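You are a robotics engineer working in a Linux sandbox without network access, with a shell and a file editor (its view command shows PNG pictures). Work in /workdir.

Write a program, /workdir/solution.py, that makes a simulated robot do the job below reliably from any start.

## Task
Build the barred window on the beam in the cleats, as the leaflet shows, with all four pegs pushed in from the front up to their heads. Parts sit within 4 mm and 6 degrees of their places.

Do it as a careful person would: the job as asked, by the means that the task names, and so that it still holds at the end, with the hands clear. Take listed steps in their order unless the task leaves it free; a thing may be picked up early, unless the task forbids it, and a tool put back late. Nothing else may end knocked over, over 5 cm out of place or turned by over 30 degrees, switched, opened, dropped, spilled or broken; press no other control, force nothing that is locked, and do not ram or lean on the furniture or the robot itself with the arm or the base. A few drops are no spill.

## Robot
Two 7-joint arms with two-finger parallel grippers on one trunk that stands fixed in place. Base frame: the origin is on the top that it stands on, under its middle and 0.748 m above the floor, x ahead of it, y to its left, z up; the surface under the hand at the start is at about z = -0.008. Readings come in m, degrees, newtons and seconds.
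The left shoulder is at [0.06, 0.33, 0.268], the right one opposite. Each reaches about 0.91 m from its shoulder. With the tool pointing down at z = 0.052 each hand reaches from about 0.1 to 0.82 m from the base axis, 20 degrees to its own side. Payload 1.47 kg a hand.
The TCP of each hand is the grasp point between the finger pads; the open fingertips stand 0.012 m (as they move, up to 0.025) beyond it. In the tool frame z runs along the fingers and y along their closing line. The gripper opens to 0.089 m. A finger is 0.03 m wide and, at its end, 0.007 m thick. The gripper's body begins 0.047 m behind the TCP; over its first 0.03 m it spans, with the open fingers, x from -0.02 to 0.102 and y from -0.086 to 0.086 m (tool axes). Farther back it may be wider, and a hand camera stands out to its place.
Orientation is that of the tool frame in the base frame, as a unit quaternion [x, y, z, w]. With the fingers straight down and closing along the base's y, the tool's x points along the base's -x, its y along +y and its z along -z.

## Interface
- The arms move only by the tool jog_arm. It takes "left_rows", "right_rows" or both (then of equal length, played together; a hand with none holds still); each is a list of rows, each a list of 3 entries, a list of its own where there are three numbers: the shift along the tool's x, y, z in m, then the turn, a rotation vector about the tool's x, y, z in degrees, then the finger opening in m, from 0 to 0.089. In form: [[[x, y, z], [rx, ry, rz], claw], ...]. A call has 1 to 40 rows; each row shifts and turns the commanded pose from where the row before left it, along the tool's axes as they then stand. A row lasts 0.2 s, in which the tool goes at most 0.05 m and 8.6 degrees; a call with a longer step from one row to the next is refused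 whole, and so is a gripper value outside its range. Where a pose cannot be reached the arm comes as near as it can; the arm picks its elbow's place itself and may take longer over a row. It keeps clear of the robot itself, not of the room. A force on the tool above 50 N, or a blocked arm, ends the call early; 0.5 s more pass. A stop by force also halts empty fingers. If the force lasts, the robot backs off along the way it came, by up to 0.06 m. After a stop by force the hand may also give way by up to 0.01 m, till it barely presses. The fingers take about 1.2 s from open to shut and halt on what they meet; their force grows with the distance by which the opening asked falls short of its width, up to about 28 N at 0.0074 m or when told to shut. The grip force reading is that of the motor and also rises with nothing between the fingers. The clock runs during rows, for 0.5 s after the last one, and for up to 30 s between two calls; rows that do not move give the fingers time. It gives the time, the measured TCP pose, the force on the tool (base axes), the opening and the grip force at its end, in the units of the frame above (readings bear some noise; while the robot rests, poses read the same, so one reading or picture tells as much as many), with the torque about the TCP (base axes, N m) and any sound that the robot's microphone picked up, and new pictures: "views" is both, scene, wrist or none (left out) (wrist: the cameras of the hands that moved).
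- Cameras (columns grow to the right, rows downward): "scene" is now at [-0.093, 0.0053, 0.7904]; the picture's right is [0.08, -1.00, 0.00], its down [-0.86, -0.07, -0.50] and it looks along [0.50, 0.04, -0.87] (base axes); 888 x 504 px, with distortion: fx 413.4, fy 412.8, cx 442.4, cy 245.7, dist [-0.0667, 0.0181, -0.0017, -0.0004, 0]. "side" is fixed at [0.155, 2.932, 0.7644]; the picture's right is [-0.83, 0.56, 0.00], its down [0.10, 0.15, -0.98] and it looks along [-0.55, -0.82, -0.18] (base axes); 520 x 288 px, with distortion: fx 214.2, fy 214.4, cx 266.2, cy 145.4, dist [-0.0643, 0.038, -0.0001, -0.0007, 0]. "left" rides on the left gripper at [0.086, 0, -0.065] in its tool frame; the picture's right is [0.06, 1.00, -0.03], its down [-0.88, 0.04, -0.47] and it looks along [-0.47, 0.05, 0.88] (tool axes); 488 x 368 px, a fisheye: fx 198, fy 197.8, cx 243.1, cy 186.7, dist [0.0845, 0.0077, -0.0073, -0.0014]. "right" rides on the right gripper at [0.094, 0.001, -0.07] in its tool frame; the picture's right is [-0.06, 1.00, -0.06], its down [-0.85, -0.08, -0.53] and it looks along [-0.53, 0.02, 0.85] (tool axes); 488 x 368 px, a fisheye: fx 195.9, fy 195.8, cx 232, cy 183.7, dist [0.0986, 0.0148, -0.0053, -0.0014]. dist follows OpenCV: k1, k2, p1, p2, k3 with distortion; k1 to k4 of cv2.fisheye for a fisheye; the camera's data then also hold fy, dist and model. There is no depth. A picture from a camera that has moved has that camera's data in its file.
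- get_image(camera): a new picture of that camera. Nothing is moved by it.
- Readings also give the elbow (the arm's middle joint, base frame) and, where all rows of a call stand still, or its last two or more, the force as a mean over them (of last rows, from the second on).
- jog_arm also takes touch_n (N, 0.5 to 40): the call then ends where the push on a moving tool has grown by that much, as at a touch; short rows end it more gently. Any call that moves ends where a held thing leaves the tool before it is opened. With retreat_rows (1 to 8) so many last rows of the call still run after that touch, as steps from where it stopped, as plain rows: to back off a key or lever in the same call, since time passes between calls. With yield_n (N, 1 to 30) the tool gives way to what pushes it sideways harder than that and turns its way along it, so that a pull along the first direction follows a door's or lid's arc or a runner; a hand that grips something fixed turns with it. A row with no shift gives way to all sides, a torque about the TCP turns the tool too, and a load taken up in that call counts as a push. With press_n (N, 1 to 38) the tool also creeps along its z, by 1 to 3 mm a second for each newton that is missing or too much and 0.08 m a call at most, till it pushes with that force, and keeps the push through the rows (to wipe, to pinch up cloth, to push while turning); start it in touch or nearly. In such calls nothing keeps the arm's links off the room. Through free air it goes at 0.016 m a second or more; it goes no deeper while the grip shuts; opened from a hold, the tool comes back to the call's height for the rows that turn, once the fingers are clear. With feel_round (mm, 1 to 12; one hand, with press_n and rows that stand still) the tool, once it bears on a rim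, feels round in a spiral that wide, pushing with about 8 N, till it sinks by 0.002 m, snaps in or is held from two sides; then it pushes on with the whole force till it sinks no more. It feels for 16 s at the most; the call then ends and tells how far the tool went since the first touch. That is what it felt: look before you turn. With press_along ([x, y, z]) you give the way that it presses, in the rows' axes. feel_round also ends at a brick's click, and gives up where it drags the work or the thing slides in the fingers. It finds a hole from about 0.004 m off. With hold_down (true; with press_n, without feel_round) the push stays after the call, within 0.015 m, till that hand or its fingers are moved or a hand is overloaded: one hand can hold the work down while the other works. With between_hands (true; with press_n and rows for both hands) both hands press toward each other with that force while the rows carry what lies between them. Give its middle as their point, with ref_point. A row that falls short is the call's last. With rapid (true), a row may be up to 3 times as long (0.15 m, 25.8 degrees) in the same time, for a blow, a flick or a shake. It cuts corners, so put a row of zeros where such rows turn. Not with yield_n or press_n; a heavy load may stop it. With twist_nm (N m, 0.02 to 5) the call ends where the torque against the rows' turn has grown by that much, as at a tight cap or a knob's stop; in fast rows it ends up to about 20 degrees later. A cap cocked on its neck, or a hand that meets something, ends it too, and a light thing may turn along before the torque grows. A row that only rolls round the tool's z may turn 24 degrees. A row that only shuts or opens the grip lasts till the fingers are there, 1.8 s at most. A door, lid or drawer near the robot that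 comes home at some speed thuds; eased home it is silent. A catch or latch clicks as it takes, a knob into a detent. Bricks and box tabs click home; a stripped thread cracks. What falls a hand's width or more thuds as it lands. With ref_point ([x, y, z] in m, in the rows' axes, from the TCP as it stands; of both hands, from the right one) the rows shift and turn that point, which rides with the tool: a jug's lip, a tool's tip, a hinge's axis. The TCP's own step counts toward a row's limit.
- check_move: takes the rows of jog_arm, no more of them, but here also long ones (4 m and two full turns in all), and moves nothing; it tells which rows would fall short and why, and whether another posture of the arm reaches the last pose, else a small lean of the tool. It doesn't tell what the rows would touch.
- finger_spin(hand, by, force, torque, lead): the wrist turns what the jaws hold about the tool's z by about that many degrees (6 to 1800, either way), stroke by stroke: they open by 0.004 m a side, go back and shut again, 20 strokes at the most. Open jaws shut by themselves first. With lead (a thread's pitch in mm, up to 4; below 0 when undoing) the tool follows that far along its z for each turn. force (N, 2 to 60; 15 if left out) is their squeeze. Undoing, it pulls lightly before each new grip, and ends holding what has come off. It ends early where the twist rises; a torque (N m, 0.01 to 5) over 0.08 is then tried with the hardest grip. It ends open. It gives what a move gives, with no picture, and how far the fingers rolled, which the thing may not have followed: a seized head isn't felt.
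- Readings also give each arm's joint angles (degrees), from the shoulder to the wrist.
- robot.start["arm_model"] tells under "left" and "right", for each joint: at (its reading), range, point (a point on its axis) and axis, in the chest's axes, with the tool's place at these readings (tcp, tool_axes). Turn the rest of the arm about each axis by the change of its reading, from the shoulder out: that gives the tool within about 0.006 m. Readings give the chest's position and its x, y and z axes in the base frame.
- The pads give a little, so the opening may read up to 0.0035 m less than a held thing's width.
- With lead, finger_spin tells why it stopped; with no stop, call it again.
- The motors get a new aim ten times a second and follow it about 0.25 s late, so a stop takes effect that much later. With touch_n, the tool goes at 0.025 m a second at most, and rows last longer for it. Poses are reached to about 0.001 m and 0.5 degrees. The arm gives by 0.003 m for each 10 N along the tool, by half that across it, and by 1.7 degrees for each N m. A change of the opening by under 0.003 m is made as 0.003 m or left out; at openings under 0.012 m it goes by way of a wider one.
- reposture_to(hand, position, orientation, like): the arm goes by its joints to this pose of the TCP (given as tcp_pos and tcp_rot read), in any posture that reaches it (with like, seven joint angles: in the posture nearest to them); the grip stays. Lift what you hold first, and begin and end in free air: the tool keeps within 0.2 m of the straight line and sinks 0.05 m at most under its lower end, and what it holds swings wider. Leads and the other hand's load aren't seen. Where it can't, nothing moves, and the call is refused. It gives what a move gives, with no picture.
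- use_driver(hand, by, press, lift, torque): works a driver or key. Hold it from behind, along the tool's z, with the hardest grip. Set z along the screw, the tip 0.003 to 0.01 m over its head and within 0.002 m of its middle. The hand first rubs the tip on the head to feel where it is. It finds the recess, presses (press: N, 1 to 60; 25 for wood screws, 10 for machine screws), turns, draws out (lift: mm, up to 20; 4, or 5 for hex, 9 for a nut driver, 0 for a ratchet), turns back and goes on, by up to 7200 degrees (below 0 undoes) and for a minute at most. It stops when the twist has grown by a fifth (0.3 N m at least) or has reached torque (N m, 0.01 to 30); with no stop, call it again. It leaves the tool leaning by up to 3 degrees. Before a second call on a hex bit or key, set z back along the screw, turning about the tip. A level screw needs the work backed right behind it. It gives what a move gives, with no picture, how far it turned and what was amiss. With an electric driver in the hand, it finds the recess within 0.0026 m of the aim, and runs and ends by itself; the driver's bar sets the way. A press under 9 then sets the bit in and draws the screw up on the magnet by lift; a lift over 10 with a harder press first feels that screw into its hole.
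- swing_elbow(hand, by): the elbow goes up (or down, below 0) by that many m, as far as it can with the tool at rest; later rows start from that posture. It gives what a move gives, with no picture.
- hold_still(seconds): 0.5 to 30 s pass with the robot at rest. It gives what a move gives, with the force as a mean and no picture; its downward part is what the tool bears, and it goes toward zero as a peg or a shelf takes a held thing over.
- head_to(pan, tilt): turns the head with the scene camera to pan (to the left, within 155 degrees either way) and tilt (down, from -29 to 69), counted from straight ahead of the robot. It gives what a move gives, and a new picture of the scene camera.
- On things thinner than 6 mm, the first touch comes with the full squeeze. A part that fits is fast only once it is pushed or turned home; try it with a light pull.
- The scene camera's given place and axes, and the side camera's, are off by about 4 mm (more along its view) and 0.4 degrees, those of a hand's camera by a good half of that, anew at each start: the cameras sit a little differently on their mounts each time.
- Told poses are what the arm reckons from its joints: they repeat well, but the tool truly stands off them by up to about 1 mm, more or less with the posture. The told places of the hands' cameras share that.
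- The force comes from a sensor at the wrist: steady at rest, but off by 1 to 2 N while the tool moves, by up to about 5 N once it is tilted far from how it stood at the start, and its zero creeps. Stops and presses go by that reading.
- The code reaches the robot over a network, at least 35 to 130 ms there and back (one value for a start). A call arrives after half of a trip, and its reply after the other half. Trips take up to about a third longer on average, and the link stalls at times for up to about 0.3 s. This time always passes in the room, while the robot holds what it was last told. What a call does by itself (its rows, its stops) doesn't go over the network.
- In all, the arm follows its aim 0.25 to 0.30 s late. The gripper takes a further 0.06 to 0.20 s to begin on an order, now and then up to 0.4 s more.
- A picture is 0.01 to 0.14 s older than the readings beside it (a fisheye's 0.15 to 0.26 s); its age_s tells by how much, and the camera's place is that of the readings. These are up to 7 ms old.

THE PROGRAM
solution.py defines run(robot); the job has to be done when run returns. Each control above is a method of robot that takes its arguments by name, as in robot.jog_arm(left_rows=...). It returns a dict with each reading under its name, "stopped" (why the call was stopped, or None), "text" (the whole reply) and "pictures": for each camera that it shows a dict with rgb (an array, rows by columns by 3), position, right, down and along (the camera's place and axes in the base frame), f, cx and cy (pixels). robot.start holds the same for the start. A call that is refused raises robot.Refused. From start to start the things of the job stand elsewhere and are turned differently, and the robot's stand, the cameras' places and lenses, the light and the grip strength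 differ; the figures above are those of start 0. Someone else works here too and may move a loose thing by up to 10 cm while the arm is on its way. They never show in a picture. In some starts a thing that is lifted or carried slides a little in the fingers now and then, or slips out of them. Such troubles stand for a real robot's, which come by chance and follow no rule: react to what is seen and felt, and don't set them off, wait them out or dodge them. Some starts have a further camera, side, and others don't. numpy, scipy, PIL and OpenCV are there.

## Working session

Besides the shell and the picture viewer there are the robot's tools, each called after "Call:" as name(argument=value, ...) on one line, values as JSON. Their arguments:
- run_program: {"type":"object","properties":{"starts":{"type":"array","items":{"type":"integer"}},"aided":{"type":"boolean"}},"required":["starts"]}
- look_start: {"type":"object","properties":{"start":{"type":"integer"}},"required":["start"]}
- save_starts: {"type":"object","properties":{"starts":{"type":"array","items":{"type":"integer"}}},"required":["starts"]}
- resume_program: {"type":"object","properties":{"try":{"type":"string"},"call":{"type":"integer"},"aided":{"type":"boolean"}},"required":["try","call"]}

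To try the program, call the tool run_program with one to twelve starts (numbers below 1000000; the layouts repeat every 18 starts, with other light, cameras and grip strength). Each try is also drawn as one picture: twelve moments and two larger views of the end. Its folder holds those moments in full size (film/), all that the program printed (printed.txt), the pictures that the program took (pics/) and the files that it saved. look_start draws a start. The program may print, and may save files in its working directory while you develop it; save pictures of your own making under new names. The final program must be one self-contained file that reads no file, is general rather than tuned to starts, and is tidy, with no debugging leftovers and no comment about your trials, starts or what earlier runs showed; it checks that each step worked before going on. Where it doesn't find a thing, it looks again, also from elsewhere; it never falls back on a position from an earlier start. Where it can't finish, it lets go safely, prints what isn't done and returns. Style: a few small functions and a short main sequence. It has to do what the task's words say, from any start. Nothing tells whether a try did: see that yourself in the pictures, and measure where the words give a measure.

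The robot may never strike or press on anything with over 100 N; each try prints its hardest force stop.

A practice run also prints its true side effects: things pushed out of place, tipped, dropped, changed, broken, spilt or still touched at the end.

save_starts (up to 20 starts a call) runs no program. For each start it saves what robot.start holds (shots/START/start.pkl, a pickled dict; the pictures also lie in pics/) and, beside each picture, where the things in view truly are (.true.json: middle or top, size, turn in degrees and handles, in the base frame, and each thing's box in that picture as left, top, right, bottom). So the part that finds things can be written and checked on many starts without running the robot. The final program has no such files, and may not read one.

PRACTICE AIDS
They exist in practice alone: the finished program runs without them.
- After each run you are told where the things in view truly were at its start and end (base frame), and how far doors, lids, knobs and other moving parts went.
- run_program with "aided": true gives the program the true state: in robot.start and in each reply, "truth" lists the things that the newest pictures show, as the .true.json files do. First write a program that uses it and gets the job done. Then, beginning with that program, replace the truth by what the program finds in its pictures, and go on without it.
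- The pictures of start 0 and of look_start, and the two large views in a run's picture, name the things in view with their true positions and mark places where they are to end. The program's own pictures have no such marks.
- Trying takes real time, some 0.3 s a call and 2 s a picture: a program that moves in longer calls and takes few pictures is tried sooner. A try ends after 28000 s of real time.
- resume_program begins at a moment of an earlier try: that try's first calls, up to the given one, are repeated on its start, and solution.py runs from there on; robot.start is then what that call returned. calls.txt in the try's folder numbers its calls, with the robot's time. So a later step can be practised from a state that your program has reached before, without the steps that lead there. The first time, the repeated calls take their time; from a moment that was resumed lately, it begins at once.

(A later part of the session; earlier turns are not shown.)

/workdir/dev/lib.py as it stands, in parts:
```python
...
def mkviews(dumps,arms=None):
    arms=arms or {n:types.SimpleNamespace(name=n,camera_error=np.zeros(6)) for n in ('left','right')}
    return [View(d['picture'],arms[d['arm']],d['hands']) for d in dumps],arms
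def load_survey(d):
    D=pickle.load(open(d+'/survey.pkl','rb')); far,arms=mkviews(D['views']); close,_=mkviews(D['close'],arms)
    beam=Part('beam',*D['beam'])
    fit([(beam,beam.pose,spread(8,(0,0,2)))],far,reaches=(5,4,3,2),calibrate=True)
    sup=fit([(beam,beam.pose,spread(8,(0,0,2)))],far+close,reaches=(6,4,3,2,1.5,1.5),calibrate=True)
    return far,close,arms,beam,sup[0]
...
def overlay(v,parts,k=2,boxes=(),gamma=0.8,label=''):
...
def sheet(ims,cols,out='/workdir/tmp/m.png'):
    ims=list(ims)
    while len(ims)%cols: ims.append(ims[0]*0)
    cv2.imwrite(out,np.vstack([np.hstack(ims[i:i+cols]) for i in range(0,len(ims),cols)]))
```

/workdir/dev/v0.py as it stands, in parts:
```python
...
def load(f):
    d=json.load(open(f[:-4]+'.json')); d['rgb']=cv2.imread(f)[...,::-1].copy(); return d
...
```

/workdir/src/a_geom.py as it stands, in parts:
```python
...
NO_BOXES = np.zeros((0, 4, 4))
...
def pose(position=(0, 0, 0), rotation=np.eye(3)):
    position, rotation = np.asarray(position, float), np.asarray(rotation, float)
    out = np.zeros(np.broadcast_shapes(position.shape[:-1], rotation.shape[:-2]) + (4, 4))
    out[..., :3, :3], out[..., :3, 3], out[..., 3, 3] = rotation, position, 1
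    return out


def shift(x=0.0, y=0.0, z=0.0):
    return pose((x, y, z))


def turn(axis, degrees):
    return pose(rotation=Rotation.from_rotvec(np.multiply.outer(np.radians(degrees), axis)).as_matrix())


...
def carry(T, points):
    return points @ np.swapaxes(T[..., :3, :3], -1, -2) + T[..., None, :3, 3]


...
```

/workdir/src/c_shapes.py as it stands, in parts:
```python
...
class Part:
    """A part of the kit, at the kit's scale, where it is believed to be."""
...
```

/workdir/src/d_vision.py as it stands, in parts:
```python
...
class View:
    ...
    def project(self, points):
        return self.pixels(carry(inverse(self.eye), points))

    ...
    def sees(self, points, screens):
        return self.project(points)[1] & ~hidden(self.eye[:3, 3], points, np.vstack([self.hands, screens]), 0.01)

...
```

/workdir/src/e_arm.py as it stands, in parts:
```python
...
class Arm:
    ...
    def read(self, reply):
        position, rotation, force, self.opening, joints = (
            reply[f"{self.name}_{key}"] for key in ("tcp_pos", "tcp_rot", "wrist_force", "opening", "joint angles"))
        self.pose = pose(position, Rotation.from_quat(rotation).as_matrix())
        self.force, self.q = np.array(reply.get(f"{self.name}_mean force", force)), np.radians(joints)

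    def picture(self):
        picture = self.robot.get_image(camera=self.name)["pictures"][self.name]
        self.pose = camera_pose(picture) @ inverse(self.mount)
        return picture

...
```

```bash
cd /workdir; ls runs; sed -n '/SAVED 0/,$p' runs/012_start31/log.txt | grep -vE "pic |^\[[0-9]+ [0-9]+s\] Trace" | sed -E 's/ M \[[^]]*\]//' | tail -62 | cut -c1-200; grep -c "rep " runs/012_start31/log.txt; tail -1 runs/012_start31/log.txt | grep -oE "line [0-9]+, in [a-z_]+" | tr '\n' ';'
```

```text
002_start12
003_start12
005_start12
006_start12
009_start1
009_start16
010_start14
010_start17
010_start20
010_start23
010_start26
010_start3
010_start33
010_start6
011_start12
011_start13
011_start2
012_start12
012_start2
012_start31
012_start9
[119 193s] take post 0.8 [-1.039 -0.6606 -1.0546] 0.30955850562553583
[120 195s] jog left 3 p [240.7 63.3 248.2] t0 e [-0.4 0.1 0.6] [-0. 0.1 0.1] F [-0.1 -0.3 -0.1] w 60.1 q [58 27 0 77 -1 76 79]
[121 200s] jog left 23 {'touch_n': 6} p [240.8 63.5 158.3] t0 e [-0.4 0.2 0.7] [-0. 0.1 0.1] F [-0.2 -0.2 0.2] w 60.1 q [58 30 1 88 -1 62 79]
[122 202s] jog left 1 p [240.8 63.4 158.4] t0 e [-0.3 0.1 0.8] [-0. 0.1 0.1] F [-0.2 -0.3 0.4] w 47.1 q [58 30 1 88 -1 62 79]
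[123 204s] jog left 8 p [240.3 63.8 247.9] t0 e [-0.9 0.5 0.3] [-0. 0.2 0.1] F [-0.2 -0.2 -1.9] w 47.1 q [58 27 1 77 -1 76 79]
[125 208s] jog left 15 p [-156.4 0.8 230.2] t0 e [-0.2 1. 0.2] [0.1 -0. 0.1] F [-0.1 -0.5 -1.6] w 47.1 q [36 -31 -13 144 -7 66 112]
[127 214s] jog right 28 p [-94.8 -85.3 76.3] t60 e [1. -1.8 -0.5] [0.3 -0. -0.1] F [-2.2 1. 0.4] w 88.7 q [35 27 46 135 -120 60 143]
[129 214s] sight post [0.77 0.76 0.76 0.76 0.59] [0.9] dhold [0.9 0.3 -1.7] [-0. -0.3 -0.4] drift [0. 0. 0.]
[130 216s] jog left 3 p [-155.6 0.2 204.4] t0 e [-0.2 0.7 0.1] [0.1 -0.3 -0.] F [-0.1 -0.2 -1.5] w 47.1 q [38 -30 -15 148 -8 62 112]
[132 216s] sight post [0.72 0.72 0.73 0.72 0.59] [0.87] dhold [-0.2 -0.2 0.2] [-0.1 0.1 0.1] drift [0. 0. 0.]
[133 217s] jog left 3 p [-155.5 0.3 204.5] t0 e [0.1 0.6 -0.1] [0.2 -0.3 -0.1] F [-0.1 -0.3 -1.5] w 47.1 q [38 -30 -15 148 -8 62 112]
[134 222s] jog left 20 {'touch_n': 8} p [-156. 0.4 168.1] t0 e [-0.4 0.8 1.9] [0.2 -0.2 -0.1] F [0.1 -0.5 2.6] w 47.1 q [37 -27 -15 152 -8 54 112]
[134 222s] to go -0.1 entry at 28.4
[135 223s] jog left 1 p [-155.8 0.6 167.] t0 e [-0.3 1. 0.8] [0.2 -0.2 -0.1] F [-0.1 -0.1 0.3] w 54.9 q [37 -26 -15 152 -8 54 112]
[136 226s] jog left 9 p [-156.6 0.4 256.] t0 e [-1. 0.8 -0.2] [0.2 -0.2 -0.1] F [-0.3 -0.5 -0.1] w 54.9 q [37 -32 -13 141 -8 71 112]
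[137 226s] CHECK post [0.55 0.85] [-0.7684 0.9679 -1.5182] [-0.6113 0.0192 -0.2963]
[137 226s] SAVED 1
[137 226s] PLAN post right cost 0.1 from [0.356 0.119 0.098] to [0.156 -0. 0.109] tilts 0 0 toolx [-1. 0. -0.] rel 0 [4. -16. -0. 145. -0. 50. -123.] [41. -19. 1. 146. 0. 53. -43.]
[139 227s] jog left 2 p [-156.4 0.6 329.1] t0 e [-0.9 0.9 -0.6] [0.2 -0.2 -0.1] F [-0.1 -0.4 -0.1] w 54.9 q [38 -32 -12 129 -7 83 112]
[140 229s] rep left 0 p [-542.9 -14. 368.] t0 e [-0.4 0. 0.4] [-0.1 0.1 -0.] F [-0.5 -0.2 -0.] w 54.9 q [-39 -11 -1 106 0 85 60]
[142 230s] jog left 3 p [-542.7 -14.1 368.2] t0 e [-0.2 -0.1 0.6] [-0.2 -0. -0.] F [-0.1 -0.2 -0.] w 54.9 q [-39 -11 -1 105 0 85 60]
[143 232s] jog right 1 p [-94.4 -85. 76.2] t60 e [1.4 -1.5 -0.6] [0.2 0. 0.2] F [-1.9 0.9 0.5] w 60.1 q [35 27 46 135 -120 60 144]
[145 239s] jog right 30 p [356.3 118.3 248.5] t1 e [0.2 -0.5 0.1] [0.3 0.2 0.] F [-0. 0.4 0.4] w 60.1 q [25 -24 -19 136 -8 67 -116]
[146 239s] take post 0.75 [-0.1754 -0.1617 -0.255] 0.15474152211738995
[147 240s] jog right 3 p [356.1 118.5 247.6] t0 e [-0.2 -0.3 -0.6] [-0. 0.2 0.1] F [0.3 0.3 0.2] w 60.1 q [25 -23 -19 135 -8 67 -116]
[148 245s] jog right 23 {'touch_n': 6} p [357.1 118.5 157.6] t0 e [0.8 -0.3 -0.6] [-0.2 0.2 0.1] F [0.1 0.2 0.1] w 60.1 q [25 -17 -21 145 -8 51 -117]
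[149 247s] jog right 1 p [357.5 118.5 158.1] t0 e [1.2 -0.3 -0.1] [-0.2 0.2 0.1] F [0. -0.1 0.] w 47.1 q [25 -17 -21 145 -8 51 -117]
[150 249s] jog right 8 p [356.2 118.6 248.] t0 e [-0.1 -0.2 -0.2] [-0.2 0.2 0.1] F [-0. 0.2 -1.5] w 47.1 q [25 -23 -19 135 -8 67 -116]
[152 252s] jog right 12 p [157.9 -2.3 227.9] t0 e [1.1 -1.3 -1.2] [-0. 0.3 0.3] F [-0. 0.2 -1.5] w 47.1 q [30 -24 10 140 5 63 -47]
[154 258s] jog left 24 p [-259.2 61.4 329.6] t30 e [-371.1 158.4 166.6] [-8.5 -56.7 117.7] F [-0.1 -0.2 -0.3] w 54.9 q [6 -40 6 144 -19 55 -52]
[155 264s] jog left 23 p [111.5 -97.4 162.8] t45 e [-0.3 -0.4 -0.2] [0.1 0.1 0.2] F [0. 0. 0.] w 54.9 q [22 -29 50 160 -53 10 -84]
[157 264s] sight post [0.8 0.8 0.76 0.77 0.68] [0.92] dhold [0.9 -0.7 -2.1] [-0.1 -0.2 0.1] drift [0. 0. 0.]
[158 265s] jog right 3 p [158.2 -1.3 202.1] t1 e [0.5 -1. -0.9] [0.2 0.2 0.2] F [0. -0.2 -1.4] w 47.1 q [30 -23 10 143 5 59 -47]
[160 265s] sight post [0.78 0.77 0.79 0.78 0.78] [0.89] dhold [-0.4 -0.1 0.1] [-0.1 0.1 0.2] drift [0. 0. 0.]
[161 267s] jog right 3 p [158.1 -1.2 202.2] t1 e [0.9 -1. -0.9] [0.2 0.2 0.] F [0.1 0. -1.2] w 47.1 q [30 -23 10 143 5 59 -47]
[162 271s] jog right 19 {'touch_n': 8} p [157.7 -0.2 167.1] t0 e [0.5 -0. 1.4] [0.1 0. 0.] F [0.4 0.2 3.5] w 47.1 q [30 -19 11 146 5 52 -47]
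[162 271s] to go 0.3 entry at 28.4
[163 273s] jog right 1 p [157.5 -0.3 167.] t0 e [0.3 -0.1 1.3] [0.1 -0.1 0.] F [-0. 0.1 0.2] w 54.9 q [30 -19 11 146 5 52 -47]
[164 275s] jog right 9 p [157.8 -1.1 254.3] t0 e [0.6 -0.9 -1.4] [0.1 -0.1 0.] F [-0.1 0.1 -0.] w 54.9 q [30 -25 10 136 5 68 -47]
[165 275s] CHECK post [0.7 0.86] [0.6223 -0.281 0.923] [-0.5009 0.1419 -1.0051]
[165 275s] SAVED 2
[165 275s] PLAN bar left cost 0.3 from [-0.298 -0. 0.095] to [0.102 -0. 0.109] tilts 0 0 toolx [-1. 0. 0.] rel 0 [-5. -27. 0. 154. -0. 53. 125.] [54. 1. 0. 124. -0. 54. 138.]
[167 277s] jog right 2 p [157.7 -1.6 327.6] t0 e [0.5 -1.3 -2.1] [0.1 0. 0.] F [-0.1 0.2 -0.] w 54.9 q [30 -26 9 125 4 80 -47]
[168 279s] rep right 0 p [516.2 170.4 367.4] t0 e [-1.4 -0. -0.2] [-0.2 -0.2 -0.] F [0.1 0. 0.] w 54.9 q [-16 -11 -3 106 -1 85 -59]
[170 281s] jog right 3 p [517.4 170.6 367.4] t0 e [-0.3 0.2 -0.2] [-0.2 -0.2 -0.1] F [0. -0.1 0.1] w 54.9 q [-16 -11 -3 106 -1 85 -59]
[171 283s] jog left 1 p [111.5 -97.2 162.9] t45 e [-0.4 -0.2 -0.1] [0.1 0.1 0.2] F [-0.1 -0.1 -0.2] w 24.8 q [21 -29 50 160 -53 10 -84]
[173 285s] jog left 4 p [111.3 -97. 329.5] t45 e [-0.6 -0. -0.2] [0.1 -0. 0.1] F [0.1 0. -0.4] w 24.8 q [54 -39 20 148 -29 39 -118]
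[174 291s] rep left 0 p [-297.7 -0.2 329.1] t1 e [-0.1 0.1 -0.6] [-0. 0.3 0.] F [-0.3 -0.1 -0.1] w 24.8 q [-7 -33 2 130 0 82 124]
[176 292s] jog left 4 p [-297.5 -0.2 252.3] t0 e [0.1 0.1 -0.2] [-0.1 0. 0.] F [-0.3 -0.1 0.1] w 24.8 q [-7 -33 2 143 1 70 124]
[177 292s] take bar 0.66 [3.1801 -3.4636 0.1324] 2.622084808217123
[178 294s] jog left 3 p [-297. 1. 252.3] t3 e [-0.1 -0.2 -0.3] [0.2 -0. 0.2] F [-0.3 -0.2 -0.2] w 24.8 q [-7 -34 1 144 3 69 122]
[179 299s] jog left 23 {'touch_n': 6} p [-297.3 0.7 162.5] t3 e [-0.4 -0.6 -0.1] [-0.1 -0.1 0.2] F [-0.4 -0. -0.] w 24.8 q [-7 -28 1 155 4 52 121]
[180 300s] jog left 1 p [-297.3 0.7 162.5] t3 e [-0.4 -0.6 -0.1] [0.1 -0. -0.] F [-0.4 -0.2 -0.] w 11.2 q [-7 -28 1 155 4 52 121]
[181 302s] jog left 8 p [-296.7 0.9 252.] t3 e [0.2 -0.4 -0.6] [0.1 -0. -0.] F [-0.4 -0.1 -1.8] w 11.2 q [-6 -34 0 144 3 69 122]
[183 304s] jog left 6 p [-297. 0.9 498.8] t3 e [-0.1 -0.3 -0.9] [-0.1 -0.1 -0.] F [-0.4 0.1 -1.7] w 11.2 q [-7 -23 0 94 2 108 123]
[184 307s] rep left 0 p [99.7 0.5 500.3] t0 e [-1.3 0.7 0.6] [-0.1 0.1 -0.] F [-0.5 -0.1 -1.6] w 11.2 q [53 8 1 61 0 111 138]
[186 310s] jog left 9 p [101.2 -0.4 227.6] t0 e [0.2 -0.3 -0.4] [-0.1 0.2 -0.] F [-0.5 -0.2 -1.4] w 11.2 q [51 -2 4 119 0 63 138]
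[188 320s] jog right 30 p [152.5 -130.3 117.5] t60 e [0.1 -0.8 -0.1] [0. -0.2 -0.2] F [-2.3 1.1 1.4] w 54.9 q [70 -30 31 177 -72 47 142]
[190 320s] sight bar [0.72 0.65 0.6 0.61 0.63] [0.84] dhold [1. 0.6 -0.2] [-0.1 2.7 0.] drift [0. 0. 0.]
[191 321s] jog left 3 p [101.6 -0.4 203.9] t2 e [-0.1 0.4 0.] [-0.1 0.3 -0.] F [-0.5 -0.2 -1.2] w 11.2 q [50 -2 3 124 2 57 136]
[193 321s] sight bar [0.78 0.76 0.8 0.69 0.78] [0.51] dhold [1.7 -0.2 11.9] [0.3 -0.3 -0.] drift [0. 0. 0.]
[194 323s] jog left 3 p [56. -2.2 216.2] t2 e [0.1 0.3 0.3] [0.1 0. -0.] F [-0.2 -0.1 -1.5] w 11.2 q [50 -2 4 122 2 58 137]
18
line 1400, in run;line 1318, in run;line 1301, in persist;line 1259, in build_in;line 1215, in put;line 1181, in line_up;line 1161, in sight_in;line 1158, in trial;line 495, in fit;line 444, in match;line 120, in hidden;line 669, in inv;line 163, in _raise_linalgerror_singular;
```

```bash
cd /workdir && grep -E "PLAN|check|TROUBLE|REFUSED|leant" runs/012_start9/log.txt | cut -c1-420 | tail -6; grep -E "PLAN|locate post|again post|CHECK|sight|leant" runs/012_start2/log.txt | cut -c1-250
```

```text
[3 0s] check right ['every row is in reach']
[75 98s] PLAN top beam left cost 1.6 from [0.003 0.097 0.019] to [-0.538 0.172 0.011] tilts 0 0 toolx [-0.2 1. -0.] rel 0 [56. 52. -0. 71. 0. 57. -19.] [2. -1. -1. 158. -0. 23. 24.]
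[88 140s] TROUBLE there is no free way
[38 46s] locate post 0.76 [0.9958 -0.0508 -0.0762 0.4504 -0.1083 0.0131]
[38 46s] locate post 0.31 [-0.9936 0.0215 0.1105 0.0707 -0.0002 0.06]
[82 102s] again post 0.7673923171940177
[82 102s] locate post 0.28 [0.99 -0.0751 -0.1192 0.4356 -0.1 0.05]
[82 102s] PLAN top beam left cost 2.0 from [-0.01 0.087 0.018] to [-0.496 0.152 0.01] tilts 1 0 toolx [0.2 1. -0.] rel 0 [51. 39. -0. 96. -1. 45. -26.] [-6. -0. 1. 159. 0. 21. -2.]
[100 168s] PLAN post right cost 2.3 from [0.45 -0.108 0.013] to [-0.153 -0. 0.107] tilts 56 30 toolx [0.9 -0. -0.5] rel 0 [-20. 10. 3. 157. -109. 51. 165.] [40. -15. -2. 147. 41. 43. 85.]
[125 205s] sight post [0.3 0.44 0.36 0.26 0.3] [0.84] dhold [-21.1 0.2 8.3] [-0.1 -15.7 0.5] drift [0. 0. 0.]
[128 207s] sight post [0.48 0.79 0.79 0.57 0.8] [0.82] dhold [1. -0.1 5.9] [1.2 -7.2 0.2] drift [0. 0. 0.]
[131 209s] sight post [0.82 0.82 0.82 0.83 0.82] [0.84] dhold [-0.2 0.2 -0.] [-0. 0. -0.] drift [0. 0. 0.]
[138 239s] CHECK post [0.73 0.79] [0.5384 0.571 -0.1766] [0.1391 -0.3506 -0.1129]
```

```bash
cd /workdir && cat >> dev/lib.py <<'E'
def load_dump(f):
    D=pickle.load(open(f,'rb'))
    for d in D['views']: d['picture']['rgb']=cv2.imdecode(d['picture']['rgb'],1)
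    views,arms=mkviews(D['views'])
    for v,d in zip(views,D['views']): v.arm.camera_error=d['err']
    mk=lambda l:[Part(k,np.array(p),s) for k,p,s in l]
    return views,mk(D['parts']),mk(D['all']),D['tools']
log=note=dump=logplan=lambda *a,**k:None
E
cat > dev/show.py <<'E'
# show.py scale cols dumps...
exec(open('/workdir/dev/lib.py').read())
ims=[]
for f in sys.argv[3:]:
    views,parts,allp,tools=load_dump(f)
    ims+=[overlay(v,parts,float(sys.argv[1])) for v in views]
sheet(ims,int(sys.argv[2]))
E
python dev/show.py 1.4 2 runs/012_start2/v_0125.pkl runs/012_start31/v_0190.pkl; grep -E "^\[1(0[6-9]|1[0-9]|2[0-3]) " runs/012_start2/log.txt | grep right | cut -c1-210
cat > tmp/lf2.py <<'E'
exec(open('/workdir/dev/lib.py').read())
for d in ('010_start20','010_start6','010_start23','010_start26','010_start17','010_start14','010_start33','009_start16','010_start3','009_start1'):
    far,close,arms,beam,sup=load_survey('/workdir/runs/'+d)
    F=beam.pose@np.diag([beam.scale]*3+[1])
    xs=np.arange(-0.4,0.401,0.01); P=carry(F@shift(y=0.262)@turn(X,-28),np.array(list(product(xs,[0],np.arange(0.02,0.2,0.01)))))
    tot=cnt=0
    for v in far:
        uv=v.project(P)[0]; ok=v.sees(P,NO_BOXES); u,w=np.rint(uv.T*ok).astype(int)
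        g=v.picture['rgb'].min(2); tot=tot+(ok*g[w,u]/np.percentile(g,98)).reshape(len(xs),-1).sum(1); cnt=cnt+ok.reshape(len(xs),-1).sum(1)
    prof=tot/(cnt+1); c=np.convolve(prof,np.ones(45),'same'); print(d,xs[c.argmax()].round(2),(prof[::4]*10).round().astype(int))
E
OMP_NUM_THREADS=1 python tmp/lf2.py
```

```text
[106 176s] jog right 1 p [493.3 -221.1 366.7] t0 e [0.4 -0. 0.3] [0.1 0. -0.1] F [-0. 0.3 -0.1] M [-0.05 0.01 -0.] w 58.8 q [-58 -11 -2 105 0 85 60]
[108 177s] jog right 1 p [493.3 -221.1 366.7] t0 e [0.4 -0. 0.3] [0.1 0. -0.1] F [-0. 0.2 -0.1] M [-0.03 0.01 -0.] w 58.8 q [-58 -11 -2 105 0 85 60]
[109 179s] rep right 0 p [380.3 -104.3 328.] t56 e [-0.4 0.5 -0.3] [0.1 -0.1 0.] F [0.9 -0.9 -1.6] M [0.08 -0.1 0.13] w 58.8 q [-18 -44 3 154 -59 56 92]
[111 181s] jog right 7 p [380.4 -105. 120.2] t56 e [-0.3 -0.1 0.4] [0.1 -0. 0.] F [1.1 -1.1 -1.] M [0.09 -0.01 0.14] w 58.8 q [-27 -14 9 163 -94 44 142]
[112 181s] pic right
[113 183s] jog right 3 p [380.5 -105.1 120.3] t56 e [-0.1 0.1 0.6] [-0.2 -0.3 -0.2] F [1.1 -0.9 -1.2] M [0.07 -0.04 0.12] w 58.8 q [-27 -14 9 163 -94 44 142]
[114 188s] jog right 23 {'touch_n': 6} p [380. -105. 30.3] t55 e [-0.6 0.2 0.6] [-0. 0.2 -0.1] F [0.8 -0.9 -0.9] M [0.07 -0.03 0.12] w 58.8 q [-26 9 10 158 -109 51 164]
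[115 190s] jog right 1 p [380.3 -105. 30.6] t55 e [-0.3 0.2 0.9] [0. 0.1 -0.1] F [1.3 -0.9 -0.6] M [0.08 0.01 0.15] w 46.4 q [-26 9 10 158 -109 51 164]
[116 192s] jog right 8 p [379.8 -105. 120.4] t55 e [-0.7 0.1 0.7] [0.1 0.4 -0.1] F [0.8 -1. -2.5] M [0.09 0.03 0.13] w 46.4 q [-26 -14 8 163 -94 43 141]
[118 198s] jog right 25 p [-141.2 -0.2 237.7] t30 e [-0.6 -0.4 0.1] [0.1 -0.3 -0.] F [-0.3 0.8 -0.7] M [-0.11 -0.18 0.04] w 46.4 q [28 -21 8 141 38 55 90]
010_start20 -0.03 [4 4 4 4 5 7 8 7 7 7 8 8 9 8 8 4 3 3 3 4 4]
010_start6 -0.1 [4 4 5 8 8 9 6 6 7 8 8 7 7 9 3 3 3 3 3 3 3]
010_start23 -0.06 [4 3 3 5 5 7 9 6 6 6 8 8 8 8 7 3 3 3 3 3 3]
010_start26 0.02 [5 5 4 4 4 4 7 7 8 7 7 7 8 8 7 7 8 3 3 4 3]
010_start17 -0.03 [3 3 3 3 5 6 6 6 6 6 7 8 8 8 8 3 2 2 2 2 2]
010_start14 -0.09 [4 4 6 7 7 8 6 6 6 8 7 7 7 8 3 3 3 3 4 4 4]
010_start33 -0.07 [5 4 4 9 8 7 9 7 7 8 8 8 7 7 5 3 3 3 3 3 3]
009_start16 0.09 [3 3 3 3 3 3 4 9 8 8 8 7 8 8 7 8 8 7 3 3 3]
010_start3 0.07 [5 5 5 4 4 4 4 8 8 9 7 7 6 7 6 7 8 9 3 4 3]
009_start1 -0.02 [4 4 3 3 5 6 7 8 6 6 6 8 8 8 8 5 3 3 3 3 3]
```

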